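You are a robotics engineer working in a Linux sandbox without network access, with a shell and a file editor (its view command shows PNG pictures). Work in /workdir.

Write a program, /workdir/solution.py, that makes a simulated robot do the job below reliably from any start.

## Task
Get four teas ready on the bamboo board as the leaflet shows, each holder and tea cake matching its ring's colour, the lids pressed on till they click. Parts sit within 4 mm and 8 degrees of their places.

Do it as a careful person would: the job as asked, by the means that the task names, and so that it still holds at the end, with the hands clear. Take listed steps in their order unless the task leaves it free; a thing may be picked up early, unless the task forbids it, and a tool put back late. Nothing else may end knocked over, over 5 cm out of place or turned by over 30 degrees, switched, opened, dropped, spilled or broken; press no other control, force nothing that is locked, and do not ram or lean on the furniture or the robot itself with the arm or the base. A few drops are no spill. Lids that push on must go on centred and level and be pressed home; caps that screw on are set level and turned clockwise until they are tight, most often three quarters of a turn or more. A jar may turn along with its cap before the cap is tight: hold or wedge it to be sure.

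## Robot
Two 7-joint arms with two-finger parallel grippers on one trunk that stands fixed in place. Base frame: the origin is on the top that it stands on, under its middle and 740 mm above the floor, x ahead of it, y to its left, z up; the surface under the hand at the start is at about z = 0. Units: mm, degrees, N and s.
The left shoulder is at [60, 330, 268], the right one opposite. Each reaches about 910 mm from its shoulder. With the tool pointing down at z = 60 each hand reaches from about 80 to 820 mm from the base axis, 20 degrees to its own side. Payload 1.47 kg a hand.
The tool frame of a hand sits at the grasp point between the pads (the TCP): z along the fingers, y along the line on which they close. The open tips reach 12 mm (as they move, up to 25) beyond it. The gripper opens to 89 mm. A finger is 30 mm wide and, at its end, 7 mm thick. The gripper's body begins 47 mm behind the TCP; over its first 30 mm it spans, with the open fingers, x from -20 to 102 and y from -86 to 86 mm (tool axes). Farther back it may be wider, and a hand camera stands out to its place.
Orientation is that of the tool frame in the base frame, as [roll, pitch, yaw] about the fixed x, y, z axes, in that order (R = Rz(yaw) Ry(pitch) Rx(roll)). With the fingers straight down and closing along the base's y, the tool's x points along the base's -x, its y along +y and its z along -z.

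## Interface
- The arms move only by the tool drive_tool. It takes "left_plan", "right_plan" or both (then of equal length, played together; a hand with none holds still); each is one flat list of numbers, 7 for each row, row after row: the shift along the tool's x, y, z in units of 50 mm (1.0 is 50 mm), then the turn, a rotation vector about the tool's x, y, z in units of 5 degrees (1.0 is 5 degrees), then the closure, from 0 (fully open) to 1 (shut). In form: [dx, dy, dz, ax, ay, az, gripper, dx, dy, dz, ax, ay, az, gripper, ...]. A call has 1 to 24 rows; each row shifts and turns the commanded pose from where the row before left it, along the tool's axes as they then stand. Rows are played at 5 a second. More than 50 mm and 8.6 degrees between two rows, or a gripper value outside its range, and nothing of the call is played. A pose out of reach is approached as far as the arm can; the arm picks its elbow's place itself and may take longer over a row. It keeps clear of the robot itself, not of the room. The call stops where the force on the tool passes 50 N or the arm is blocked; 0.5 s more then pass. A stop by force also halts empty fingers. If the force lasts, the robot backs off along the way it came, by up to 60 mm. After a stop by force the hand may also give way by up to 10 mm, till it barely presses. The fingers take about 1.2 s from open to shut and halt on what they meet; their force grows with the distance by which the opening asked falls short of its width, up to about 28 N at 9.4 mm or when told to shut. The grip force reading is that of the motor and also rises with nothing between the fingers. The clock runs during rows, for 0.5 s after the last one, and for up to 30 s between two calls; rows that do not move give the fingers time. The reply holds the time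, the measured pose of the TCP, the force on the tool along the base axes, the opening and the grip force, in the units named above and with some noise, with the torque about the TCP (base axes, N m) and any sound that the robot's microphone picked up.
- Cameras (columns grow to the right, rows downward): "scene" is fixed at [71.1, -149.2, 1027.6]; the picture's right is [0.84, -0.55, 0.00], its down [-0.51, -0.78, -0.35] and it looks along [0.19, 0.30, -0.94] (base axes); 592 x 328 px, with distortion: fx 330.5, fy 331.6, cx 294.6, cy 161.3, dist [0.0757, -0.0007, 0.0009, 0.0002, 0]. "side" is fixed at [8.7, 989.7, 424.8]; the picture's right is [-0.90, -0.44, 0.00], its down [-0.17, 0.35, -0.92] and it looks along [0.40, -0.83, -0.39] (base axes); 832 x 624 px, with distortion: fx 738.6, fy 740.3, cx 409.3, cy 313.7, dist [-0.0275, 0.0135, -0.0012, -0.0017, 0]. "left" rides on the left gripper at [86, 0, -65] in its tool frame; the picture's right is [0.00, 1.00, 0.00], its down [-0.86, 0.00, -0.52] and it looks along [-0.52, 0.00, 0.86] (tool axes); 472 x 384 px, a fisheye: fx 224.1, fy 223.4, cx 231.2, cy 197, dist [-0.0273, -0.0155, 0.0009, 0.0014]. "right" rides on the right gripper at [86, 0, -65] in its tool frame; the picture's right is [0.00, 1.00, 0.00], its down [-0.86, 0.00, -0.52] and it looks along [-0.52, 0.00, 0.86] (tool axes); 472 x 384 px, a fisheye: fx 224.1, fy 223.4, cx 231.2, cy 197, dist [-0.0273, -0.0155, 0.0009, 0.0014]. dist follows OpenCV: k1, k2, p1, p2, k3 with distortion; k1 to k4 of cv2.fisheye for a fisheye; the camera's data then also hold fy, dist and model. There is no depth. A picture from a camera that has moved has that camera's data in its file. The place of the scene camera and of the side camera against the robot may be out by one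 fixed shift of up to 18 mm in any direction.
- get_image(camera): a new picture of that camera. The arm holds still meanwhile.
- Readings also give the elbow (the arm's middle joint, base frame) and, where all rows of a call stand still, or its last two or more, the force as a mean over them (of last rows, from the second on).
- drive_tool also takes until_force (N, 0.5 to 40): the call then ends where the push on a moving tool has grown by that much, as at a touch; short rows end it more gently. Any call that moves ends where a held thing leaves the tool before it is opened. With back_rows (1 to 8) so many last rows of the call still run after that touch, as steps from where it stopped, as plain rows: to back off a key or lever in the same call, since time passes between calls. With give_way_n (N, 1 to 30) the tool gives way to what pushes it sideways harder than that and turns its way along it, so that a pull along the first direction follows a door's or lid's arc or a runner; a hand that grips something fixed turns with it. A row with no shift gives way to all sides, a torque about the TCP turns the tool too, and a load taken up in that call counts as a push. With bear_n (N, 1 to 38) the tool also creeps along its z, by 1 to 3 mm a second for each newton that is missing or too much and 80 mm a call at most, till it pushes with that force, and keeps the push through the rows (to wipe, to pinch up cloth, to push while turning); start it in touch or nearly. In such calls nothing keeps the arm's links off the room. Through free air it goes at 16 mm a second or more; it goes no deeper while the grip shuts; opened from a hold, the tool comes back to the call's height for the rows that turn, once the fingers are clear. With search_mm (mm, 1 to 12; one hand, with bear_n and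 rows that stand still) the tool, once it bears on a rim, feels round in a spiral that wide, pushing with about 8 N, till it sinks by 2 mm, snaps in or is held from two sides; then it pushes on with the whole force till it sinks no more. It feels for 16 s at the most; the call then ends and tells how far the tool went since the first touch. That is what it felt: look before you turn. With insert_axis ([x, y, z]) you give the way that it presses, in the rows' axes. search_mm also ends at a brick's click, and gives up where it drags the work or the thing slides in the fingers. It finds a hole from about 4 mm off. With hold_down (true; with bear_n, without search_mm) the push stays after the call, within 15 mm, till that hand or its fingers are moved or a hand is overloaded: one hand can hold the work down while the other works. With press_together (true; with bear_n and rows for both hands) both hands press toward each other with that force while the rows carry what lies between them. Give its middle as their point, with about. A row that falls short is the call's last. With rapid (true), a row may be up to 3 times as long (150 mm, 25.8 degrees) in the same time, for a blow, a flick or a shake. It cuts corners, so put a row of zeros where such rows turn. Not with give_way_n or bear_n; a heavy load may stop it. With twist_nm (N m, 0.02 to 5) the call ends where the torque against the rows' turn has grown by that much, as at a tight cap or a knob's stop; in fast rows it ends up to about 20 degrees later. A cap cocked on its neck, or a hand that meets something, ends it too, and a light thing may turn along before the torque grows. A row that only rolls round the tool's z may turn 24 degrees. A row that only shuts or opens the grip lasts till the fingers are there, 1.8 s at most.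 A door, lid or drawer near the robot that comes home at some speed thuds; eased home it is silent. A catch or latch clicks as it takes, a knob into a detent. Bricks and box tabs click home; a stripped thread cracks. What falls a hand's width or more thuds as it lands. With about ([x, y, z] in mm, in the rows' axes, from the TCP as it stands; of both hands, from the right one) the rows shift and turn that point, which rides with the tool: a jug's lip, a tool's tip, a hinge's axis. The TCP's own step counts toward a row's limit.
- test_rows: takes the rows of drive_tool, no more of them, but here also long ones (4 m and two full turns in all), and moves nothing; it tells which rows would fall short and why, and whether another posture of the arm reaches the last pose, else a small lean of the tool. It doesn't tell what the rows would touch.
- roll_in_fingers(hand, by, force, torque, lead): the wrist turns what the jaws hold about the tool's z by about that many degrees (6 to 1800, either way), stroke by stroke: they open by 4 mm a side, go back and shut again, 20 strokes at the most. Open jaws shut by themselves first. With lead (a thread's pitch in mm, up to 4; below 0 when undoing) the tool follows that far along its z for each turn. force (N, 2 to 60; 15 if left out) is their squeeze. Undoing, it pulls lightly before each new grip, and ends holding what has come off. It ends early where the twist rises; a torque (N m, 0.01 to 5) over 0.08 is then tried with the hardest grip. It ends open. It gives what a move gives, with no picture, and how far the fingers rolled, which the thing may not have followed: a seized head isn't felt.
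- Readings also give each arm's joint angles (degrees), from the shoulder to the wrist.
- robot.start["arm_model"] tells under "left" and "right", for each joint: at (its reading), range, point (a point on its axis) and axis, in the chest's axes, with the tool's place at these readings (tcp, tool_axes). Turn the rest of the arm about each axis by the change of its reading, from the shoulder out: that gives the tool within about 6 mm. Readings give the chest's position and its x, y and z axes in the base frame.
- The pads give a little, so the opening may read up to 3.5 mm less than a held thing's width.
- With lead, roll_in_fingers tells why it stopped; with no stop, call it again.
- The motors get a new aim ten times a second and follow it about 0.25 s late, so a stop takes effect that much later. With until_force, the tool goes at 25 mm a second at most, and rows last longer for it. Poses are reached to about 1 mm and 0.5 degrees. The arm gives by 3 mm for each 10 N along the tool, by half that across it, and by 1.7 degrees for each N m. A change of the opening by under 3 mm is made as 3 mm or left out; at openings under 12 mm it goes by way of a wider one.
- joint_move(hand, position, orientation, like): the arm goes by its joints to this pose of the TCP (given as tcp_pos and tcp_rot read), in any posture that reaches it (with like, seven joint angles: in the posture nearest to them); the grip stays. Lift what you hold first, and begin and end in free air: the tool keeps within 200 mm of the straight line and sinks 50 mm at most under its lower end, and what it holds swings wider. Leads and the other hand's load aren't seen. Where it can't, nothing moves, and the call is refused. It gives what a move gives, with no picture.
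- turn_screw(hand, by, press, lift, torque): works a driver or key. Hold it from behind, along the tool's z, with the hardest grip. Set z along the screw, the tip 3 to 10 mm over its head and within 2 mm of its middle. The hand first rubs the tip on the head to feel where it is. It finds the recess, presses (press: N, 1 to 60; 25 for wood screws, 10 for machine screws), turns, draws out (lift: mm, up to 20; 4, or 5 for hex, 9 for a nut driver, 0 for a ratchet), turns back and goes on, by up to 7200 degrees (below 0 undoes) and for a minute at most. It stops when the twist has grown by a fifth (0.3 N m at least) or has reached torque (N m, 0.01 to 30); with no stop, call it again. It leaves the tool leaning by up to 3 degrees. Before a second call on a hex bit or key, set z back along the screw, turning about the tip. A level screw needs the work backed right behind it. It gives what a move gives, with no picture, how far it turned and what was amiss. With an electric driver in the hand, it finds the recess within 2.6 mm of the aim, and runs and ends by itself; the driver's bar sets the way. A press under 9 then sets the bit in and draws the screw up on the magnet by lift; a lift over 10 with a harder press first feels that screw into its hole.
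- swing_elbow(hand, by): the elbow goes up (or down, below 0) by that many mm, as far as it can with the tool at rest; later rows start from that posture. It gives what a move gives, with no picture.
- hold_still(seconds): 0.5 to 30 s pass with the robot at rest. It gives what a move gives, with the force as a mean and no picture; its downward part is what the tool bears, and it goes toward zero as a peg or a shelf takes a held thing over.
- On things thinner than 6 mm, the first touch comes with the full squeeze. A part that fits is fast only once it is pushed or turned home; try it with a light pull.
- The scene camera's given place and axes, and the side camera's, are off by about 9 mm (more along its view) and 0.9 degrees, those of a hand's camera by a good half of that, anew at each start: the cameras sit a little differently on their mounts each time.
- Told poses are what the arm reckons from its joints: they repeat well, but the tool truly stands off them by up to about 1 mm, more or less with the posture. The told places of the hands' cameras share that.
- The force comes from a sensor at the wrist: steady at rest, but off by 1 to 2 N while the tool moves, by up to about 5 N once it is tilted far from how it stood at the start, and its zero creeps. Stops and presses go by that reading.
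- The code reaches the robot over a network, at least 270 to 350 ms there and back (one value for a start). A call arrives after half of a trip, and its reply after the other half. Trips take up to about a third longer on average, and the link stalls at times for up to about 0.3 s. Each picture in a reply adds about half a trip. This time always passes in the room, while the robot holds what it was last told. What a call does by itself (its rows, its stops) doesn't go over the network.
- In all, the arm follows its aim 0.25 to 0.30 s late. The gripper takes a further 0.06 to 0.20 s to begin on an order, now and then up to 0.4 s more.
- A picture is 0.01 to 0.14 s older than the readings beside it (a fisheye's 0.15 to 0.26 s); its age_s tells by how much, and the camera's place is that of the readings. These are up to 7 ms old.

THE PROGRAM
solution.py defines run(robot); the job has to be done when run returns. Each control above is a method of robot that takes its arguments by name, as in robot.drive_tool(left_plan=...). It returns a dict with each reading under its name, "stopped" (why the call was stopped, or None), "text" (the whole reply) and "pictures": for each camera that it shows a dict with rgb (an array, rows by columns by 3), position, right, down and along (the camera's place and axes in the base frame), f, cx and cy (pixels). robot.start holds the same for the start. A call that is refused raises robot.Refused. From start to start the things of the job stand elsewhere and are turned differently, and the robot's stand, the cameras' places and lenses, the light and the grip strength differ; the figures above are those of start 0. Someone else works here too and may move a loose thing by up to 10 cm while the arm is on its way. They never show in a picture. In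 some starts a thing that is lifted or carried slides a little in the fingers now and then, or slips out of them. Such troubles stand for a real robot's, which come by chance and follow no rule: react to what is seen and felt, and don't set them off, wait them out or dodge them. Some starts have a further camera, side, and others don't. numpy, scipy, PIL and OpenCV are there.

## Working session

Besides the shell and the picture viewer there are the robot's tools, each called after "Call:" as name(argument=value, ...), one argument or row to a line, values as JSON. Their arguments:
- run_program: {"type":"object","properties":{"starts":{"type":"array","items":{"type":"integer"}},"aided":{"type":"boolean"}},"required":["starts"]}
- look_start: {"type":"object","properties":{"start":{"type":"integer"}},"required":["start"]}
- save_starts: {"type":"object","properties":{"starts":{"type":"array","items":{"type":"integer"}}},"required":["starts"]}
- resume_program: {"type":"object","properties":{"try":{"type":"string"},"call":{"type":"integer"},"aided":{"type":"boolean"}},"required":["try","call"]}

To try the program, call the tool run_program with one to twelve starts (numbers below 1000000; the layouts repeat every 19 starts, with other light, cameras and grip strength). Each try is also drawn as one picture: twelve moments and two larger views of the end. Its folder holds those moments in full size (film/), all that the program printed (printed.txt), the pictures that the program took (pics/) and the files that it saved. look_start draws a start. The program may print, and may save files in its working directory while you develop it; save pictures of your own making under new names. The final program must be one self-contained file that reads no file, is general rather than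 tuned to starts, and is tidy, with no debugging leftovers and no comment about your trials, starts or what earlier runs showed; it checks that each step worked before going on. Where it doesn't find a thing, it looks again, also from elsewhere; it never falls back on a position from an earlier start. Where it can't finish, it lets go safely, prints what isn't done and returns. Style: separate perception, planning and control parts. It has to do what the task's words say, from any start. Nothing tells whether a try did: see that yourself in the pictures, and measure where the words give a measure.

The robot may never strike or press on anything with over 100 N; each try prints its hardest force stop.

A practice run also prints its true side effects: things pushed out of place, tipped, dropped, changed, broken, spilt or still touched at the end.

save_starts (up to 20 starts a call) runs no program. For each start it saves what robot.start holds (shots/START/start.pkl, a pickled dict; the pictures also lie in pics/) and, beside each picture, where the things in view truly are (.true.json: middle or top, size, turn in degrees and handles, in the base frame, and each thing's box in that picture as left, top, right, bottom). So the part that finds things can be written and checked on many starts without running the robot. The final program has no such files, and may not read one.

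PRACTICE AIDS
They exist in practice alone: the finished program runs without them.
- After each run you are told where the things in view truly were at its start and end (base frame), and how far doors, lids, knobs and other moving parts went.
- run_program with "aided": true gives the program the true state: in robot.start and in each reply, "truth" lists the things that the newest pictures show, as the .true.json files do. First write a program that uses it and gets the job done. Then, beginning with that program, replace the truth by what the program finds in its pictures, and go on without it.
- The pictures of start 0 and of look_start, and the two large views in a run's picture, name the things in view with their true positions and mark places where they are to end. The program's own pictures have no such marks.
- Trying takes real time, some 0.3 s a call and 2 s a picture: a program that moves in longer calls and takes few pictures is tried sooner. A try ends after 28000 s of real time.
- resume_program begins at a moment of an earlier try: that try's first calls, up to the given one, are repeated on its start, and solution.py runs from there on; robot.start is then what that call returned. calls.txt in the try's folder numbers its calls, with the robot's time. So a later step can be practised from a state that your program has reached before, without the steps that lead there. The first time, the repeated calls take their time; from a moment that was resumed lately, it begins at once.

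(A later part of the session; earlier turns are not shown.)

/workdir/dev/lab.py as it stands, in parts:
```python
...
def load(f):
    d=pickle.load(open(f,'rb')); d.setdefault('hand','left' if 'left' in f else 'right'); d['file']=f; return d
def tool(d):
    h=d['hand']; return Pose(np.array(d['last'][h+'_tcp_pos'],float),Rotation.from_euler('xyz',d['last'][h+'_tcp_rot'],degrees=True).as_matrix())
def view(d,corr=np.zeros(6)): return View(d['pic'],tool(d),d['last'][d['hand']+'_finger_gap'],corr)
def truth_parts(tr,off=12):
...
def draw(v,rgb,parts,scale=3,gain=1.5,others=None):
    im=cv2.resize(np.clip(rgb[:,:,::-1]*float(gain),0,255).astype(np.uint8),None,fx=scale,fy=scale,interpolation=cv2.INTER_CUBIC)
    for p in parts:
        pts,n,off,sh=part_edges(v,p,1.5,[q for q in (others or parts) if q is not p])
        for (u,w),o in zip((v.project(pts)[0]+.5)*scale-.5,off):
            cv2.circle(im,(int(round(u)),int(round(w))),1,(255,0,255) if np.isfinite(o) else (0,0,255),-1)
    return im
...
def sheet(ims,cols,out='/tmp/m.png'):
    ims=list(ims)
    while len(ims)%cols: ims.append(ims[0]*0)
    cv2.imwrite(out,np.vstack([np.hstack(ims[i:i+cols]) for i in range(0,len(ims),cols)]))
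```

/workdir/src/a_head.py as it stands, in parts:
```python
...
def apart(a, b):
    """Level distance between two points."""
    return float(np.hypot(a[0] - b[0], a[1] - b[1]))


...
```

```bash
cd /workdir; cut -c1-210 runs/012_start2/log.txt | sed -n '/approach/,$p'; cat > dev/t9.py <<'EOF'
from lab import *
# t9 run n n n : overlays truth (magenta) for near parts
ims=[]
for n in sys.argv[2:]:
    d=load(glob.glob(f'runs/{sys.argv[1]}*/v{int(n):03d}*')[0]); v=view(d,d['corr'])
    P=[q for q in truth_parts(d['truth']) if apart(q.base,v.tool.position)<30] if d['truth'] else []
    im=draw(v,d['pic']['rgb'],P,2,1.4)[60:720,140:800]; cv2.putText(im,d['file'].split('/')[-1],(3,14),0,.5,(0,255,255),1); ims.append(im)
sheet(ims,min(3,len(ims)))
EOF
```

```text
approach holder t=89.8
    plan left blue holder [116.8 137.1   0. ] turn 138 tilt 0.0 match 0.88 err [1.2 1.5 0. ] tilt 0 dturn 2.0 blue turn 170 lean 0 -> -58
      drive left 2  [116.9, 136.0, 150.7] F [0.4, -0.5, 0.4] gap 78.1 0.1 t 100.6  
      drive left 3  [117.3, 137.3, 149.8] F [-0.2, -0.9, 0.5] gap 78.1 0.0 t 102.1  
      pic 13 [117.3, 137.3, 149.8]
    plan left blue holder [116.8 136.5   0. ] turn 135 tilt 0.0 match 0.82 err [ 1.2  0.8 -0. ] tilt 0 dturn -1.0 blue turn 170 lean 0 -> -55
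      drive left 3  [117.4, 137.2, 149.9] F [-0.2, -0.6, 0.5] gap 78.1 0.0 t 106.4  
      drive left 3  [117.0, 135.6, 150.3] F [0.3, -0.4, 0.1] gap 78.1 0.1 t 107.9  
      drive left 3  [116.2, 136.5, 150.0] F [0.1, -0.3, 0.1] gap 78.1 0.1 t 109.3  
      drive left 3  [117.3, 137.2, 150.1] F [0.5, -0.8, 0.4] gap 78.1 0.2 t 110.8  
take t=110.8
      drive left 22 {'until_force': 5} [116.8, 136.9, 44.4] F [0.1, -0.5, 0.6] gap 78.1 0.0 t 117.1  
      drive left 2  [117.0, 136.8, 44.6] F [0.0, -0.7, 0.3] gap 78.1 0.0 t 118.4  
      drive left 3  [117.1, 136.8, 44.1] F [0.3, -0.3, 0.1] gap 78.1 0.1 t 119.8  
      pic 14 [117.1, 136.8, 44.1]
      drive left 2  [117.1, 136.7, 44.5] F [0.1, -0.3, 0.8] gap 58.7 13.7 t 122.9  
      pic 15 [117.1, 136.5, 150.3]
    hold [-2.8 -0.1 44.8] blue holder [119.7 135.9 105.5] turn 134 tilt 1.9 match 0.73 err [ 3.5 -0.4 -0.5] tilt 0 dturn -2.0
carry blue holder t=126.7
      pic 16 [245.5, -16.7, 149.9]
    hold [-3.1 -1.5 47. ] blue holder [245.5 -14.7 102.9] turn -91 tilt 0.2 match 0.81 err [-1.   3.3 -3.1] tilt 2 dturn -3.3
    board True [296.7  40.2  18. ] -90.2
      drive left 3  [244.4, -17.3, 149.5] F [0.2, -0.6, -1.0] gap 58.7 14.1 t 134.4  
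      drive left 16 {'until_force': 5} [244.4, -17.4, 73.1] F [0.4, -0.7, -0.3] gap 58.7 14.0 t 138.5  
      drive left 2  [244.3, -17.5, 73.2] F [0.0, -0.5, -0.2] gap 58.7 13.8 t 139.8  
      pic 17 [244.3, -17.5, 73.2]
    hold [-2.4 -1.3 46.8] blue holder [244.7 -16.4  26.4] turn -90 tilt 0.5 match 0.84 err [-0.6  3.8 -2.6] tilt 2 dturn -3.3
set_down blue holder t=139.8
      drive left 3  [243.9, -17.0, 73.1] F [0.2, -0.5, -0.4] gap 58.7 14.6 t 141.9  
      drive left 5 {'until_force': 4} [243.2, -16.4, 58.7] F [-0.8, -0.3, -0.1] gap 58.7 14.2 t 143.8  
      drive left 5 {'until_force': 3} [243.3, -16.8, 57.6] F [0.0, 0.4, 0.6] gap 58.7 13.8 t 145.4 stopped in row 4 (left hand): the force on the tool changed by as much as was asked; the commanded pose now lie
      drive left 2  [243.2, -16.8, 57.5] F [0.3, -0.4, 0.5] gap 78.1 0.2 t 147.1  
      pic 18 [244.8, -15.9, 150.4]
    board True [297.2  39.4  18. ] -90.1
    refit True blue holder [246.2 -17.7   8. ] turn -88 tilt 0.0 match 0.97 err [1.8 0.4 0. ] tilt 0 dturn -1.1
    placed blue holder [246.2 -17.7   8. ] turn -88 tilt 0.0 match 0.97 err [1.8 0.4 0. ] tilt 0 dturn -1.1 off ring [ 1.1 -1.2]
approach holder t=150.8
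      test left hand would fall short: row 5 (row 5: joint 2, 4 at its end (1 is at the shoulder); short by 5.0 mm and 0.0 degrees; another posture of the arm reaches the last pose)
      test left hand would fall short: row 5 (row 5: joint 2, 4 at its end (1 is at the shoulder); short by 5.0 mm and 0.0 degrees; another posture of the arm reaches the last pose)
      test left hand would fall short: row 5 (row 5: joint 2, 4 at its end (1 is at the shoulder); short by 5.0 mm and 0.0 degrees; another posture of the arm reaches the last pose)
      test left hand would fall short: row 5 (row 5: joint 2, 4 at its end (1 is at the shoulder); short by 5.0 mm and 0.0 degrees; another posture of the arm reaches the last pose)
      test left hand would fall short: row 5 (row 5: joint 2, 4 at its end (1 is at the shoulder); short by 5.0 mm and 0.0 degrees; another posture of the arm reaches the last pose)
      test left hand would fall short: row 5 (row 5: joint 2, 4 at its end (1 is at the shoulder); short by 5.0 mm and 0.0 degrees; another posture of the arm reaches the last pose)
      test left hand would fall short: row 5 (row 5: joint 2, 4 at its end (1 is at the shoulder); short by 5.0 mm and 0.0 degrees; another posture of the arm reaches the last pose)
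      test left hand would fall short: row 5 (row 5: joint 2, 4 at its end (1 is at the shoulder); short by 5.0 mm and 0.0 degrees; another posture of the arm reaches the last pose)
      test left hand would fall short: row 5 (row 5: joint 2, 4 at its end (1 is at the shoulder); short by 5.0 mm and 0.0 degrees; another posture of the arm reaches the last pose)
      test left hand would fall short: row 5 (row 5: joint 2, 4 at its end (1 is at the shoulder); short by 5.0 mm and 0.0 degrees; another posture of the arm reaches the last pose)
      test left hand would fall short: row 5 (row 5: joint 4, 7 at its end (1 is at the shoulder); short by 17.0 mm and 0.0 degrees; another posture of the arm reaches the last pose)
      test left hand would fall short: row 5 (row 5: joint 2, 4 at its end (1 is at the shoulder); short by 5.0 mm and 0.0 degrees; another posture of the arm reaches the last pose)
      test left hand would fall short: row 5 (row 5: joint 2, 4 at its end (1 is at the shoulder); short by 5.0 mm and 0.0 degrees; another posture of the arm reaches the last pose)
      test left hand would fall short: row 5 (row 5: joint 2, 4 at its end (1 is at the shoulder); short by 5.0 mm and 0.0 degrees; another posture of the arm reaches the last pose)
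      test left hand would fall short: row 5 (row 5: joint 2, 4 at its end (1 is at the shoulder); short by 5.0 mm and 0.0 degrees; another posture of the arm reaches the last pose)
    plan left green holder [226.7 353.6   4. ] turn 99 tilt 0.0 match 0.95 err [1.2 0.5 0. ] tilt 0 dturn 2.0 green turn 90 lean 10 -> -99
      drive left 3  [226.3, 355.1, 149.8] F [0.2, -0.9, -0.2] gap 78.1 0.1 t 165.3  
      pic 19 [226.3, 355.1, 149.8]
      test left hand would fall short: row 4 (row 4: joint 2, 4 at its end (1 is at the shoulder); short by 5.0 mm and 0.0 degrees; another posture of the arm reaches the last pose)
      test left hand would fall short: row 4 (row 4: joint 2, 4 at its end (1 is at the shoulder); short by 5.0 mm and 0.0 degrees; another posture of the arm reaches the last pose)
      test left hand would fall short: row 4 (row 4: joint 2, 4 at its end (1 is at the shoulder); short by 5.0 mm and 0.0 degrees; another posture of the arm reaches the last pose)
      test left hand would fall short: row 4 (row 4: joint 2, 4 at its end (1 is at the shoulder); short by 5.0 mm and 0.0 degrees; another posture of the arm reaches the last pose)
      test left hand would fall short: row 4 (row 4: joint 2, 4 at its end (1 is at the shoulder); short by 5.0 mm and 0.0 degrees; another posture of the arm reaches the last pose)
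      test left hand would fall short: row 4 (row 4: joint 2, 4 at its end (1 is at the shoulder); short by 5.0 mm and 0.0 degrees; another posture of the arm reaches the last pose)
      test left hand would fall short: row 4 (row 4: joint 2, 4 at its end (1 is at the shoulder); short by 5.0 mm and 0.0 degrees; another posture of the arm reaches the last pose)
      test left hand would fall short: row 4 (row 4: joint 2, 4 at its end (1 is at the shoulder); short by 5.0 mm and 0.0 degrees; another posture of the arm reaches the last pose)
      test left hand would fall short: row 7 (row 7: joint 2, 4 at its end (1 is at the shoulder); short by 5.0 mm and 0.0 degrees; another posture of the arm reaches the last pose)
      test left hand would fall short: row 7 (row 7: joint 2, 4 at its end (1 is at the shoulder); short by 5.0 mm and 0.0 degrees; another posture of the arm reaches the last pose)
      test left hand would fall short: row 7 (row 7: joint 2, 4 at its end (1 is at the shoulder); short by 5.0 mm and 0.0 degrees; another posture of the arm reaches the last pose)
      test left hand would fall short: row 4 (row 4: joint 4, 7 at its end (1 is at the shoulder); short by 19.0 mm and 0.0 degrees; another posture of the arm reaches the last pose)
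      test left hand would fall short: row 6 (row 6: joint 2, 4 at its end (1 is at the shoulder); short by 5.0 mm and 0.0 degrees; another posture of the arm reaches the last pose)
      test left hand would fall short: row 4 (row 4: joint 2, 4 at its end (1 is at the shoulder); short by 5.0 mm and 0.0 degrees; another posture of the arm reaches the last pose)
      test left hand would fall short: row 6 (row 6: joint 2, 4 at its end (1 is at the shoulder); short by 5.0 mm and 0.0 degrees; another posture of the arm reaches the last pose)
    plan left green holder [226.2 353.3   4. ] turn 97 tilt 0.0 match 0.84 err [0.7 0.2 0. ] tilt 0 dturn 0.0 green turn 90 lean 10 -> -97
      drive left 3  [226.0, 354.0, 149.8] F [-0.1, -0.8, 0.2] gap 78.1 0.2 t 177.9  
take t=177.9
      drive left 20 {'until_force': 5} [226.5, 355.1, 51.0] F [0.0, -0.7, 0.0] gap 78.1 0.0 t 182.8  
      drive left 2  [226.4, 355.1, 50.9] F [-0.1, -1.0, 0.0] gap 78.1 0.0 t 184.1  
      drive left 3  [226.3, 355.2, 50.7] F [0.3, -0.4, 0.5] gap 78.1 0.1 t 185.6  
      drive left 3  [226.3, 353.8, 49.7] F [0.1, -0.5, -0.3] gap 78.1 0.0 t 187.1  
      drive left 3  [225.5, 354.3, 50.6] F [0.1, -0.8, 0.0] gap 78.1 0.1 t 188.6  
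      pic 20 [225.5, 354.3, 50.6]
      drive left 2  [225.6, 354.5, 51.1] F [-0.5, -1.0, 3.5] gap 59.7 15.3 t 191.6  
      pic 21 [225.9, 353.6, 150.0]
    hold [ 6.1  0.5 46.8] green holder [226.5 351.4 102.9] turn 98 tilt 0.8 match 0.56 err [ 1.2 -0.4 -0.1] tilt 0 dturn 1.1
carry green holder t=195.3
      pic 22 [350.2, 93.6, 149.9]
    hold [ 2.9 -0.9 48.4] green holder [351.3  98.5 101.6] turn -91 tilt 0.4 match 0.90 err [ 1.2  3.4 -1.4] tilt 1 dturn 0.1
    board True [296.2  40.2  18. ] -90.1
      drive left 3  [347.3, 91.6, 150.1] F [0.1, -0.7, -0.3] gap 59.7 14.7 t 205.8  
      drive left 16 {'until_force': 5} [346.7, 91.9, 74.1] F [-0.4, -0.7, -0.3] gap 59.7 15.0 t 209.9  
      drive left 2  [346.8, 92.0, 74.2] F [-0.4, -0.6, -0.2] gap 59.7 14.5 t 211.2  
      pic 23 [346.8, 92.0, 74.2]
    hold [ 2.  -1.2 49.3] green holder [348.6  97.6  25.2] turn -90 tilt 0.4 match 0.89 err [ 1.5  4.4 -1.8] tilt 1 dturn 0.1
      drive left 1 {'until_force': 5} [346.6, 91.8, 74.9] F [-0.2, -0.6, 0.0] gap 59.7 14.8 t 213.0  
      drive left 2  [346.4, 91.8, 74.8] F [0.1, -0.5, -0.4] gap 59.7 14.1 t 214.3  
      drive left 3  [347.0, 91.1, 75.0] F [0.1, -0.4, 0.1] gap 59.7 14.5 t 215.7  
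      pic 24 [347.0, 91.1, 75.0]
    hold [ 2.3 -1.2 49.4] green holder [348.5  95.9  25.8] turn -90 tilt 0.3 match 0.88 err [ 1.6  4.  -2.2] tilt 2 dturn -0.4
set_down green holder t=215.7
      drive left 3  [347.0, 91.1, 75.0] F [-0.2, -0.1, -0.2] gap 59.7 14.5 t 217.8  
      drive left 5 {'until_force': 4} [347.5, 90.7, 63.7] F [0.1, -0.6, 0.2] gap 59.3 14.3 t 219.9 stopped in row 5 (left hand): the force on the tool changed by as much as was asked; the commanded pose now lie
   SETBACK in set_down the green holder does not go in
Traceback (most recent call last):
  File "solution.py", line 1263, in run
    try: _run(TAP)
         ~~~~^^^^^
  File "solution.py", line 1196, in run
    Job(robot).run()
    ~~~~~~~~~~~~~~^^
  File "solution.py", line 1185, in run
    self.set_down(transfer, hold)
    ~~~~~~~~~~~~~^^^^^^^^^^^^^^^^
  File "solution.py", line 1241, in g
    try: r=f(self,*a,**k)
           ~^^^^^^^^^^^^^
  File "solution.py", line 1121, in set_down
    raise Setback(f'the {hold} does not go in')
<run_path>.Setback: the green holder does not go in
```

```bash
cd /workdir && wc -l src/*.py dev/*.py && cat src/a_head.py
```

```text
   191 src/a_head.py
   480 src/b_perception.py
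   171 src/d_planning.py
   121 src/e_control.py
   233 src/f_job.py
    74 dev/base.py
     5 dev/build.py
    40 dev/cal0.py
    50 dev/cam.py
    49 dev/col.py
    29 dev/collect.py
  1196 dev/core.py
    16 dev/e1.py
    39 dev/lab.py
    17 dev/mont.py
    16 dev/t1.py
    35 dev/t2.py
     4 dev/t3.py
    38 dev/t4.py
    19 dev/t5.py
     6 dev/t6.py
    15 dev/t7.py
    10 dev/t8.py
     8 dev/t9.py
    66 dev/tap.py
  2928 total
"""Gets four teas ready on the bamboo board, in the order of the leaflet.

Holders go into the rings of their colour with the handles to the right, cups into the holders,
tea cakes into the cups, and the lids are pressed on till they click.

The file has five parts: what is known of the things, perception, planning, control, and the job.
Units are mm, degrees and N; positions are in the base frame unless said otherwise.
"""
from dataclasses import dataclass, field, replace

import cv2
import numpy as np
from scipy.ndimage import gaussian_filter1d, map_coordinates, maximum_filter
from scipy.spatial.transform import Rotation

UP = np.array([0.0, 0.0, 1.0])


def wrap(angle, period=360.0):
    return (angle + period / 2) % period - period / 2


def heading(angle):
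    """Level unit vector(s) at the given azimuth(s)."""
    a = np.radians(angle)
    return np.stack([np.cos(a), np.sin(a), np.zeros_like(a)], -1)


def azimuth(v):
    return float(np.degrees(np.arctan2(v[1], v[0])))


def unit(v):
    return v / np.maximum(np.linalg.norm(v, axis=-1, keepdims=True), 1e-9)


def turned(vector):
    """Rotation matrix of a rotation vector in degrees."""
    return Rotation.from_rotvec(vector, degrees=True).as_matrix()


def rotation_vector(matrix):
    return Rotation.from_matrix(matrix).as_rotvec(degrees=True)


def apart(a, b):
    """Level distance between two points."""
    return float(np.hypot(a[0] - b[0], a[1] - b[1]))


def at_height(point, z):
    return np.array([point[0], point[1], z], float)


# =================================================================================================
# The things: parts, board and gripper
# =================================================================================================

STEPS = ('holder', 'cup', 'cake', 'lid')

# Outline of each kind of part as (height, radius), from its underside up.
PROFILE = {
    'holder': np.array([(0, 25.0), (36, 30.3), (41, 31.3), (42, 30.8)]),
    'cup': np.array([(0, 21.9), (71.3, 31.8), (71.7, 33.8), (72.7, 34.3), (73.8, 33.6)]),
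    'cake': np.array([(0, 12.2), (9, 13.2), (13, 11.9), (16.2, 9.2), (18.5, 6.0), (19.6, 1.0)]),
    'lid': np.array([(0, 31.0), (5.6, 31.0), (5.7, 36.0), (6.7, 36.0), (8, 26.3), (18.5, 26.0)]),
}
RIM = {'holder': (41.5, 28.8, 31.2), 'cup': (73.2, 31.6, 34.2)}     # height, inner and outer radius
HANDLE = np.array([(35, 0, 36.5), (40, 0, 36.5), (45, 0, 36), (49, 0, 34), (50.5, 0, 29),
                   (50.5, 0, 24), (49, 0, 19), (45, 0, 16.5), (40, 0, 16)])     # its middle line

TABLE_Z, TRAY_Z, BOARD_Z = 0.0, 4.0, 18.0
BOARD_HALF = np.array([125.0, 105.0])
RING_AT = {'green': (-56, 52), 'yellow': (56, 52), 'red': (-56, -52), 'blue': (56, -52)}
RING_RADII = (31.0, 38.75)
LEAFLET_X, LEAFLET_SLOPE = 505.0, 0.5   # the leaflet stands behind this line and leans back
SEAT_Z = {'holder': 8.0, 'cup': 12.0, 'cake': 18.0, 'lid': 82.0}    # undersides, when in place


@dataclass(eq=False)
class Part:
    kind: str
    colour: str
    base: np.ndarray                                    # middle of its underside
    frame: np.ndarray = field(default_factory=lambda: np.eye(3))    # z: its axis, x: its handle
    match: float = 0.0      # share of its outline that the picture bore out
    seen_from: float = np.inf       # distance of the camera that took that picture

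    @property
    def height(self):
        return PROFILE[self.kind][-1, 0]

    @property
    def radius(self):
        return PROFILE[self.kind][:, 1].max()

    @property
    def tilt(self):
        return float(np.degrees(np.arccos(np.clip(self.frame[2, 2], -1, 1))))

    @property
    def turn(self):
        return azimuth(self.frame[:, 0])

    def __str__(self):
        return f'{self.colour} {self.kind}'

    def on_axis(self, height):
        return self.base + height * self.frame[:, 2]

    def to_world(self, points):
        return self.base + points @ self.frame.T

    def contains(self, points):
        local = (points - self.base) @ self.frame
        heights, radii = PROFILE[self.kind].T
        wall = np.interp(local[..., 2], heights, radii, left=0, right=0)
        return np.hypot(local[..., 0], local[..., 1]) < wall


@dataclass
class Board:
    centre: np.ndarray      # on its top
    turn: float             # azimuth of its long side, from the green ring to the yellow one

    def ring(self, colour):
        x, y = RING_AT[colour]
        return self.centre + x * heading(self.turn) + y * heading(self.turn + 90)

    def covers(self, points, margin=0.0):
        sides = heading(np.array([self.turn, self.turn + 90]))
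        return (np.abs((points - self.centre) @ sides.T) < BOARD_HALF + margin).all(-1)


UPRIGHT = np.diag([1.0, -1.0, -1.0])    # fingers down, the camera toward +x


@dataclass
class Pose:
    """Of a tool frame. Its turn is the azimuth of the camera's side, its lean a level rotation."""
    position: np.ndarray
    axes: np.ndarray

    @classmethod
    def of(cls, position, turn, lean=(0, 0, 0)):
        return cls(np.array(position, float), turned(turn * UP) @ turned(lean) @ UPRIGHT)

    @property
    def turn(self):
        *_, z, w = Rotation.from_matrix(self.axes @ UPRIGHT).as_quat()
        return wrap(2 * np.degrees(np.arctan2(z, w)))

    @property
    def lean(self):
        return rotation_vector(turned(-self.turn * UP) @ self.axes @ UPRIGHT)

    def shifted(self, shift):
        return Pose(self.position + shift, self.axes)

    def at_height(self, z):
        return Pose(at_height(self.position, z), self.axes)

    def hold_of(self, part):
        """The part as it lies in the tool frame."""
        return replace(part, base=(part.base - self.position) @ self.axes,
                       frame=self.axes.T @ part.frame)

    def carrying(self, hold):
        """Where a part is that lies so in the tool frame."""
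        return replace(hold, base=self.position + self.axes @ hold.base,
                       frame=self.axes @ hold.frame)


def tip_reach(gap):
    """How far the finger tips stand beyond the TCP: they swing on links as they close."""
    return np.sqrt(55.0 ** 2 - (gap / 2 - 9.0) ** 2) - 30.0


def gripper_boxes(gap):
    """Fingers, links and body as (low corner, high corner) in the tool frame."""
    tip, y = tip_reach(gap), gap / 2
    side = [((-15.5, y, tip - 45), (15.5, y + 7.5, tip)),
            ((-9, y, tip - 45), (9, y + 13, tip - 12)),
            ((-18, y, tip - 58), (18, y + 19, tip - 37)),
            ((-18, y, -80), (18, y + 42, tip - 50))]
    mirrored = [((a[0], -b[1], a[2]), (b[0], -a[1], b[2])) for a, b in side]
    return np.array(side + mirrored + [((-24, -56, -120), (24, 56, -44))], float)


CAMERA_AT = np.array([86.0, 0.0, -65.0])
CAMERA_AND_WRIST = np.array([((20, -20, -100), (108, 20, -50)), ((-45, -45, -260), (45, 45, -120))])
```

```bash
cd /workdir && cat src/b_perception.py
```

```text
# =================================================================================================
# Perception
# =================================================================================================

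# Each colour stands out in one weighted sum of red, green and blue.
COLOUR_WEIGHTS = {'red': (0.9, -1.6, 0.7), 'green': (-1.0, 1.6, -0.6), 'blue': (-0.3, -0.7, 1.0),
                  'yellow': (-0.7, 1.8, -1.1)}
# Hue (direction of log(R/G), log(G/B)) with its spread, and the least saturation.
COLOUR_HUE = {'red': (0, 28, 0.35), 'green': (145, 30, 0.3), 'blue': (232, 30, 0.35),
              'yellow': (84, 13, 0.55)}
WHITE_SATURATION = 0.27
DAYLIGHT_CAST = np.array([-0.05, -0.07])
LEAST_EDGE = 0.035      # least change of a feature per pixel that counts as an edge
GOOD_MATCH = 0.55       # share of its outline that the picture has to bear out for a part to count
# Circles by which a part that stands on a tray is told, as (height, radius, weight).
TELLING_CIRCLES = {'cup': [(77, 34.5, 0.6), (77, 30.5, -0.4), (4, 22, 0.8)],
                   'holder': [(45.5, 31.2, 1)], 'lid': [(10, 36, 1)], 'cake': [(13, 13.2, 1)]}
SEARCH_RANGE = 300.0    # round the point under the camera
FIELD_OF_VIEW = 60.0    # from the optical axis


class View:
    """A hand camera's picture, with the pose of the camera and of the gripper that carries it."""

    def __init__(self, picture, tool, gap, correction):
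        self.focal = np.array([picture['f'], picture['fy']])
        self.middle = np.array([picture['cx'], picture['cy']])
        self.distortion = np.array(picture['dist'])
        self.told_eye = np.array(picture['position'], float)
        self.told_axes = Rotation.from_matrix(
            np.array([picture['right'], picture['down'], picture['along']]).T).as_matrix()
        self.tool, self.boxes = tool, gripper_boxes(gap)
        self.correct(correction)

        rgb = cv2.GaussianBlur(picture['rgb'].astype(np.float32), (0, 0), 0.6)
        logs = np.log(cv2.GaussianBlur(rgb, (0, 0), 0.5) + 6)
        rgb /= cv2.GaussianBlur(rgb.mean(2), (0, 0), 10)[..., None] + 10
        self.chroma = -np.diff(logs) - np.float32(DAYLIGHT_CAST)
        self.features = {'white': rgb.min(2), 'bright': rgb.max(2)}
        for colour, weights in COLOUR_WEIGHTS.items():
            self.features[colour] = rgb @ np.float32(weights)
            self.features[f'matt {colour}'] = logs @ np.float32(weights)

    def correct(self, correction):
        """Applies the camera's error of mounting: a shift and a turn in its own axes."""
        self.eye = self.told_eye + self.told_axes @ correction[:3]
        self.axes = self.told_axes @ turned(correction[3:])

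    def project(self, points):
        """Pixels of points, and whether the picture holds them."""
        local = (points - self.eye) @ self.axes
        off_axis = np.maximum(np.hypot(local[..., 0], local[..., 1]), 1e-9)
        angle = np.arctan2(off_axis, local[..., 2])
        bent = angle * np.polyval([*self.distortion[::-1], 1], angle ** 2)
        pixels = local[..., :2] * (bent / off_axis)[..., None] * self.focal + self.middle
        size = np.array(self.chroma.shape[1::-1])
        inside = ((pixels > 3) & (pixels < size - 4)).all(-1) & (np.degrees(angle) < FIELD_OF_VIEW)
        return pixels, inside

    def sample(self, image, points):
        pixels = np.moveaxis(self.project(points)[0], -1, 0)[::-1]
        return map_coordinates(image, pixels, order=1, mode='nearest')

    def pixel_size(self, points):
        return np.linalg.norm(points - self.eye, axis=-1) / self.focal[0]

    def shows(self, points, others=()):
        """Which points are in the picture and hidden neither by the gripper nor by other parts."""
        shown = self.project(points)[1]
        start = (self.eye - self.tool.position) @ self.tool.axes
        rays = (points - self.eye) @ self.tool.axes + 1e-9
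        for low, high in self.boxes:
            a, b = (low - start) / rays, (high - start) / rays
            enter, leave = np.minimum(a, b).max(-1), np.maximum(a, b).min(-1)
            shown &= ~((enter < leave) & (enter < 1) & (leave > 0))
        for part in others:
            sight, length = unit(points - self.eye), np.linalg.norm(points - self.eye, axis=-1)
            nearest = sight @ (part.on_axis(part.height / 2) - self.eye)
            along = np.minimum(nearest[..., None] + np.arange(-50, 51, 2), length[..., None] - 2)
            shown &= ~part.contains(self.eye + along[..., None] * sight[..., None, :]).any(-1)
        return shown

    def share_of(self, colour, points):
        """Share of the points that show the colour."""
        x, y = (self.sample(self.chroma[..., i], points) for i in range(2))
        if colour == 'white':
            return float(np.mean(np.hypot(x, y) < WHITE_SATURATION))
        hue, spread, least = COLOUR_HUE[colour]
        off_hue = wrap(np.degrees(np.arctan2(y, x)) - hue)
        return float(np.mean((np.hypot(x, y) > least) & (np.abs(off_hue) < spread)))

    def edge_offsets(self, feature, points, normals, reach):
        """Where, within reach along each normal, the feature falls most steeply; nan if nowhere."""
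        pixel = self.pixel_size(points)
        half = int(np.ceil(max(reach / np.median(pixel), 2.0) / 0.5)) + 3
        steps = 0.5 * np.arange(-half, half + 1) * pixel[:, None]
        across = points[:, None] + steps[..., None] * normals[:, None]
        profile = self.sample(self.features[feature], across)
        fall = -gaussian_filter1d(profile, 1.2, axis=1, order=1, mode='nearest') / 0.5
        before, here, after = fall[:, 2:-4], fall[:, 3:-3], fall[:, 4:-2]
        nearness = 1 - 0.5 * np.linspace(-1, 1, here.shape[1]) ** 2
        peaks = np.where((here >= before) & (here > after), here, 0)
        rows, best = np.arange(len(points)), (peaks * nearness).argmax(1)
        before, here, after = before[rows, best], here[rows, best], after[rows, best]
        fraction = 0.5 * (before - after) / np.minimum(before - 2 * here + after, -1e-9)
        offsets = steps[rows, best + 3] + fraction * 0.5 * pixel
        return np.where(peaks[rows, best] > LEAST_EDGE, offsets, np.nan)


def robust_step(jacobian, offsets, scale, spread, drift):
    """Change of the unknowns that best explains the offsets, heeding few of those that misfit.

    Each unknown is drawn back to its first value, from which it has drifted, as its spread tells.
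    """
    found = np.isfinite(offsets)
    jacobian, offsets = jacobian[found], offsets[found]
    stiffness = 1 / np.square(spread)
    step, weights = np.zeros(len(spread)), np.ones(len(offsets))
    for width in (4, 2, 1, 1, 1):
        weighted = jacobian.T * weights / scale ** 2
        step = np.linalg.solve(weighted @ jacobian + np.diag(stiffness),
                               weighted @ offsets - stiffness * drift)
        weights = 1 / (1 + ((offsets - jacobian @ step) / (width * scale)) ** 2) ** 2
    return step


def close_share(view, points, offsets):
    """Share of the points that have an edge right at them."""
    return float(np.mean(np.abs(offsets) < 0.5 + 0.7 * view.pixel_size(points)))


def in_work_area(points):
    x, y = points[..., 0], points[..., 1]
    return (x > -20) & (x < LEAFLET_X) & (np.abs(y) < 680) & (np.hypot(x, y) > 70)


def circle_seeds(view, colours, circles, count, matt=False):
    """For each colour, the likeliest places of a thing that shows these level circles.

    A circle is (height, radius, weight); the colour falls outward across it if its weight is over 0.
    """
    cell, span = 2.0, min(1.4 * view.eye[2], SEARCH_RANGE) + 40
    ticks = np.arange(-span, span, cell)
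    grid = at_height(view.eye, 0) + np.stack(np.meshgrid(ticks, ticks, 0, indexing='ij'), -1)[:, :, 0]
    ticks = cell * np.arange(-22, 23)
    spokes = np.stack(np.meshgrid(ticks, ticks, indexing='ij'), -1)
    scores = dict.fromkeys(colours, 0.0)
    for z, radius, weight in circles:
        shown = cv2.resize(np.uint8(view.shows(grid[::3, ::3] + z * UP)), grid.shape[:2])
        pixels = np.float32(view.project(grid + z * UP)[0])
        band = np.exp(-0.5 * ((np.linalg.norm(spokes, axis=-1) - radius) / 1.5) ** 2)
        kernel = -weight * unit(spokes) * (band / band.sum())[..., None]
        for colour in colours:
            flat = cv2.remap(view.features['matt ' * matt + colour], pixels, None, cv2.INTER_LINEAR)
            slope = np.stack(np.gradient(cv2.GaussianBlur(flat, (0, 0), 0.8)), -1)
            slope *= (shown / np.sqrt((slope ** 2).sum(-1) + 0.04 ** 2))[..., None]
            for i in range(2):
                scores[colour] += cv2.filter2D(slope[..., i], -1, kernel[..., i],
                                               borderType=cv2.BORDER_CONSTANT)
    seeds = []
    for colour, score in scores.items():
        peaks = (score == maximum_filter(score, 7)) & (score > 0.2) & in_work_area(grid)
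        seeds += [(colour, seed) for seed in grid[peaks][np.argsort(-score[peaks])[:count]]]
    return seeds


# ---- the board, and the hand cameras' mounting --------------------------------------------------

def ring_edges(view, board, reach, others=()):
    """Points on the rings' edges, their normals across the line of sight, and the offsets seen."""
    spokes = heading(np.arange(0, 360, 6.0))
    found = [(np.zeros((0, 3)), np.zeros((0, 3)), np.zeros(0))]
    for colour in RING_AT:
        for radius, outward in zip(RING_RADII, (-1, 1)):
            points = board.ring(colour) + radius * spokes
            normals = unit(np.cross(points - view.eye, np.cross(spokes, UP))) * outward
            normals *= np.sign((normals * spokes).sum(1) * outward)[:, None]
            shown = view.shows(points, others) & view.shows(points + 2 * normals, others)
            if shown.any():
                points, normals = points[shown], normals[shown]
                found.append((points, normals, view.edge_offsets(colour, points, normals, reach)))
    return [np.concatenate(column) for column in zip(*found)]


def board_jacobian(board, points, normals):
    swing = np.radians(np.cross(UP, points - board.centre))
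    return np.column_stack([normals[:, :2], (normals * swing).sum(1)])


def fit_board(view, board, others=(), reaches=(4, 2, 1.2), least=0.5):
    """The board's pose near a guess, or None if the picture does not bear it out."""
    for reach in reaches:
        points, normals, offsets = ring_edges(view, board, reach, others)
        if len(points) < 50:
            return None
        step = robust_step(board_jacobian(board, points, normals), offsets, reach / 4,
                           (10, 10, 5), 0)
        board = Board(board.centre + [step[0], step[1], 0], board.turn + step[2])
    points, _, offsets = ring_edges(view, board, 1.2, others)
    return board if close_share(view, points, offsets) >= least else None


def find_board(view, others=(), least=0.5):
    """Searches the whole picture for rings that lie as those of the board do."""
    seeds = circle_seeds(view, RING_AT, [(BOARD_Z, RING_RADII[1], 1)], 3)
    guesses = []
    for first, a in seeds:
        for second, b in seeds:
            link = np.subtract(RING_AT[second], RING_AT[first])
            if first < second and abs(apart(a, b) - np.linalg.norm(link)) < 9:
                board = Board(np.zeros(3), wrap(azimuth(b - a) - azimuth(link)))
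                board.centre = at_height((a + b - board.ring(first) - board.ring(second)) / 2, BOARD_Z)
                rings = {colour for colour, seed in seeds if apart(seed, board.ring(colour)) < 12}
                guesses.append((len(rings), board))
    for _, guess in sorted(guesses, key=lambda entry: -entry[0])[:5]:
        board = fit_board(view, guess, others, (6, 4, 2, 1.2), least)
        if board:
            return board
    return None


def calibrate(views, board):
    """The hand camera's error of mounting and the board's pose, from views of the empty board.

    Gives None for both if the views do not agree.
    """
    correction = np.zeros(6)
    boards = [fit_board(view, board, reaches=(14, 10, 6, 4, 3), least=0) for view in views]
    if None in boards:
        return None, None
    for reach in (4, 3, 2, 1.5, 1.2, 1.2):
        rows, misfits = [], []
        for view, own in zip(views, boards):
            points, normals, offsets = ring_edges(view, own, reach)
            on_board = board.centre + (points - own.centre) @ turned((board.turn - own.turn) * UP).T
            swing = np.radians(np.cross(points - view.eye, normals))
            rows.append(np.hstack([-normals @ view.told_axes, -swing @ view.told_axes,
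                                   board_jacobian(board, on_board, normals)]))
            misfits.append(offsets - (normals * (on_board - points)).sum(1))
        step = robust_step(np.vstack(rows), np.concatenate(misfits), reach / 3,
                           (3, 3, 6, 0.2, 0.2, 0.2, 50, 50, 50), np.r_[correction, 0, 0, 0])
        correction = correction + step[:6]
        board = Board(board.centre + [step[6], step[7], 0], board.turn + step[8])
        boards = [board] * len(views)
        for view in views:
            view.correct(correction)
    for view in views:
        points, _, offsets = ring_edges(view, board, 1.2)
        if close_share(view, points, offsets) < 0.6:
            return None, None
    return correction, board


# ---- the parts ----------------------------------------------------------------------------------

def outline(part, eye):
    """Points of a part's outline as seen from the eye, with outward normals across the sight."""
    local_eye = (eye - part.base) @ part.frame
    distance, facing = max(np.hypot(*local_eye[:2]), 1e-6), azimuth(local_eye)
    profile = PROFILE[part.kind]
    points, tangents = [], []
    spokes = heading(np.arange(0, 360, 5.0))
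    for z, radius in profile:
        points.append(radius * spokes + z * UP)
        tangents.append(np.cross(UP, spokes))
    for (z0, r0), (z1, r1) in zip(profile, profile[1:]):
        grazing = (r0 + (r1 - r0) / (z1 - z0) * (local_eye[2] - z0)) / distance
        if abs(grazing) < 1 and z1 - z0 > 3:
            for spoke in heading(facing + np.degrees(np.arccos(grazing)) * np.array([-1, 1])):
                low, high = r0 * spoke + z0 * UP, r1 * spoke + z1 * UP
                points.append(np.linspace(low, high, int((z1 - z0) / 2.5) + 2)[1:-1])
                tangents.append(np.tile(high - low, (len(points[-1]), 1)))
    points = part.to_world(np.vstack(points))
    sight = unit(points - eye)
    normals = unit(np.cross(sight, np.vstack(tangents) @ part.frame.T))
    normals *= np.sign((normals * (points - part.on_axis(part.height / 2))).sum(1))[:, None]
    past = (points + 0.25 * normals)[:, None] + np.arange(-90, 90, 1.0)[:, None] * sight[:, None]
    free = ~part.contains(past).any(1)
    return points[free], normals[free]


def contours(part, eye):
    """Lines across which a feature falls, as (feature, points, normals).

    Of a holder only the rim counts, since its glossy wall mirrors what lies round it.
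    """
    def rim(radius, outward):
        spokes = heading(np.arange(0, 360, 5.0))
        points = part.to_world(radius * spokes + RIM[part.kind][0] * UP)
        normals = unit(np.cross(points - eye, np.cross(UP, spokes) @ part.frame.T))
        return points, normals * outward * np.sign((normals @ part.frame * spokes).sum(1))[:, None]

    if part.kind == 'holder':
        lines = [(part.colour, *rim(RIM['holder'][2], 1))]
    else:
        lines = [('matt ' * (part.kind == 'cake') + part.colour, *outline(part, eye))]
    if part.kind in RIM:
        lines.append(('bright', *rim(RIM[part.kind][1], -1)))
    return lines


def part_edges(view, part, reach, others):
    """The part's edges in view, as ring_edges gives them, and the share of them that is in view."""
    lines = contours(part, view.eye)
    found = [(np.zeros((0, 3)), np.zeros((0, 3)), np.zeros(0))]
    for feature, points, normals in lines:
        shown = view.shows(points + normals, others) & view.shows(points - normals, others)
        if shown.any():
            points, normals = points[shown], normals[shown]
            found.append((points, normals, view.edge_offsets(feature, points, normals, reach)))
    points, normals, offsets = [np.concatenate(column) for column in zip(*found)]
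    return points, normals, offsets, len(points) / sum(len(line[1]) for line in lines)


def fit_part(view, guess, others=(), reaches=(5, 3, 1.5), shifts=None, turns=(), least_shown=0.3):
    """Moves a guess onto the edges in the picture; its match tells how well they bear it out.

    shifts and turns list the ways in which it may move, each a vector as long as is likely.
    """
    shifts = np.array([(10, 0, 0), (0, 10, 0)] if shifts is None else shifts, float)
    turns = np.array(turns, float).reshape(-1, 3)
    part, drift = replace(guess, match=0.0), np.zeros(len(shifts) + len(turns))
    for reach in reaches:
        points, normals, offsets, shown = part_edges(view, part, reach, others)
        if shown < least_shown:
            return part
        pivot = part.on_axis(0.8 * part.height)
        swing = np.radians(np.cross(points - pivot, normals))
        step = robust_step(np.hstack([normals @ shifts.T, swing @ turns.T]), offsets,
                           max(reach / 4, 0.4), np.ones(len(drift)), drift)
        drift += step
        rotation = turned(step[len(shifts):] @ turns)
        part.base = pivot + rotation @ (part.base - pivot) + step[:len(shifts)] @ shifts
        part.frame = rotation @ part.frame
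    points, _, offsets, shown = part_edges(view, part, 1.5, others)
    inside = points + 5 * unit(part.on_axis(0.6 * part.height) - points)
    if shown >= least_shown and view.share_of(part.colour, inside) > 0.25:
        part.match = close_share(view, points, offsets)
        part.seen_from = float(np.linalg.norm(part.base - view.eye))
    return part


def with_turn(view, part, others=(), within=180):
    """The part, turned about its axis so that a holder's handle lies as in the picture."""
    if part.kind != 'holder':
        return part
    angles = np.arange(-within, within, 1.0)
    spin = Rotation.from_rotvec(angles[:, None] * UP, degrees=True).as_matrix()
    points = part.to_world(np.einsum('aij,pj->api', spin, HANDLE))
    sideways = (heading(angles + 90) @ part.frame.T)[:, None]

    def colour(offset):
        return view.sample(view.features[part.colour], points + offset * sideways)

    contrast = np.minimum(colour(-2) - colour(-7), colour(2) - colour(7))
    score = (np.clip(contrast, -0.2, 1.0) * view.shows(points, [part, *others])).sum(1)
    best = gaussian_filter1d(score, 1.5, mode='wrap').argmax()
    return replace(part, frame=part.frame @ spin[best])


def level_under(view, part, board):
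    """Height of what a part stands on: a pocket, the board, a grey tray or the wooden table."""
    if board.covers(part.base):
        sunk = min(apart(part.base, board.ring(colour)) for colour in RING_AT) < 9
        return SEAT_Z['holder'] if sunk else BOARD_Z
    around = at_height(part.base, TRAY_Z) + (part.radius + 5) * heading(np.arange(0, 360, 10.0))
    around = around[view.shows(around, [part])]
    warmth = view.sample(view.chroma.sum(2), around)
    return TABLE_Z if np.sum(warmth > 0.35) > 0.7 * len(around) else TRAY_Z


def fit_standing(view, guess, board, others, reaches=(5, 3, 1.5)):
    """An upright part near the guess, at the level of what it stands on."""
    part = fit_part(view, guess, others, reaches)
    if part.match > 0.3:
        rise = level_under(view, part, board) - part.base[2]
        sight = part.on_axis(0.8 * part.height) - view.eye
        if rise:
            part = fit_part(view, replace(part, base=part.base + rise * sight / sight[2]), others)
    return part


def overlap(a, b):
    return apart(a.base, b.base) < a.radius + b.radius - 10


def find_parts(view, board, known):
    """The upright parts in the picture, other than those that are known already."""
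    found = []
    for kind, circles in TELLING_CIRCLES.items():
        colours, count = (RING_AT, 3) if kind in ('holder', 'cake') else (['white'], 8)
        z, radius, _ = circles[0]
        for colour, seed in circle_seeds(view, colours, circles, count, matt=kind == 'cake'):
            part, others = Part(kind, colour, at_height(seed, TRAY_Z)), known + found
            inside = at_height(seed, z) + (radius - 5) * heading(np.arange(0, 360, 15.0))
            if view.share_of(colour, inside) < 0.2 or any(overlap(part, p) for p in others):
                continue
            part = fit_standing(view, part, board, others)
            if part.match > GOOD_MATCH:
                found.append(with_turn(view, part, others))
    return found


def fit_held(view, hold):
    """How a part lies in the fingers now, given how it lay; None if it is not seen there."""
    x, y, z = view.tool.axes.T
    if hold.kind == 'cake':
        ways = dict(shifts=(4 * x, y, 0.3 * z))
    else:
        ways = dict(shifts=(4 * x, y, 2 * z), turns=(0.5 * x, 2 * y))
    part = fit_part(view, view.tool.carrying(hold), least_shown=0.2, **ways)
    return view.tool.hold_of(with_turn(view, part, within=20)) if part.match > 0.5 else None


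class Scene:
    """What is known to stand where."""

    def __init__(self):
        self.board = None
        self.loose = []
        self.placed = {}    # by kind and ring

    def parts(self, *but):
        return [part for part in self.loose + list(self.placed.values()) if part not in but]

    def stack(self, ring):
        return [self.placed[kind, ring] for kind in STEPS if (kind, ring) in self.placed]

    def update(self, view):
        """Finds the loose parts in a picture and forgets those that are plainly gone."""
        for part in list(self.loose):
            others = self.parts(part)
            if apart(part.base, view.eye) > 260 or part_edges(view, part, 1.5, others)[3] < 0.7:
                continue
            seen = fit_standing(view, part, self.board, others)
            if seen.match < 0.35:
                self.loose.remove(part)
            elif seen.match > GOOD_MATCH and (seen.seen_from < 1.1 * part.seen_from
                                              or apart(seen.base, part.base) > 5):
                self.loose[self.loose.index(part)] = with_turn(view, seen, others)
        self.loose += find_parts(view, self.board, self.parts())

    def supply(self, kind, ring):
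        """The loose parts that would do for a ring; of a coloured kind, only the surest one."""
        parts = [p for p in self.loose if p.kind == kind and p.colour in (ring, 'white')]
        parts.sort(key=lambda part: part.seen_from / 1000 - part.match)
        lacking = 4 - sum(key[0] == kind for key in self.placed)
        return parts[:1 if kind in ('holder', 'cake') else lacking]

    def seat(self, part, ring, turn):
        """The part as it is to stand at the ring, on what is there already."""
        below = {'cup': 'holder', 'cake': 'cup', 'lid': 'cup'}.get(part.kind)
        middle = self.placed[below, ring].base if below else self.board.ring(ring)
        return replace(part, base=at_height(middle, SEAT_Z[part.kind]), frame=turned(turn * UP))

    def refit_board(self, view, hiding=()):
        board = fit_board(view, self.board, self.parts() + list(hiding), least=0.4)
        if board:
            self.move_board(board)
        return board is not None

    def move_board(self, board):
        spin = turned((board.turn - self.board.turn) * UP)
        for part in self.placed.values():
            part.base = board.centre + spin @ (part.base - self.board.centre)
            part.frame = spin @ part.frame
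        self.board = board

    def refit_placed(self, view, kind, ring, hiding=()):
        """Measures a placed part anew; tells whether it was found in its place."""
        part = self.placed[kind, ring]
        others = self.parts(*self.stack(ring)) + list(hiding)
        if kind == 'cup':
            others.append(self.placed['holder', ring])
        seen = fit_part(view, part, others, reaches=(8, 5, 3, 1.5))
        if seen.match > 0.5:
            self.placed[kind, ring] = with_turn(view, seen, others)
        return seen.match > 0.5
```

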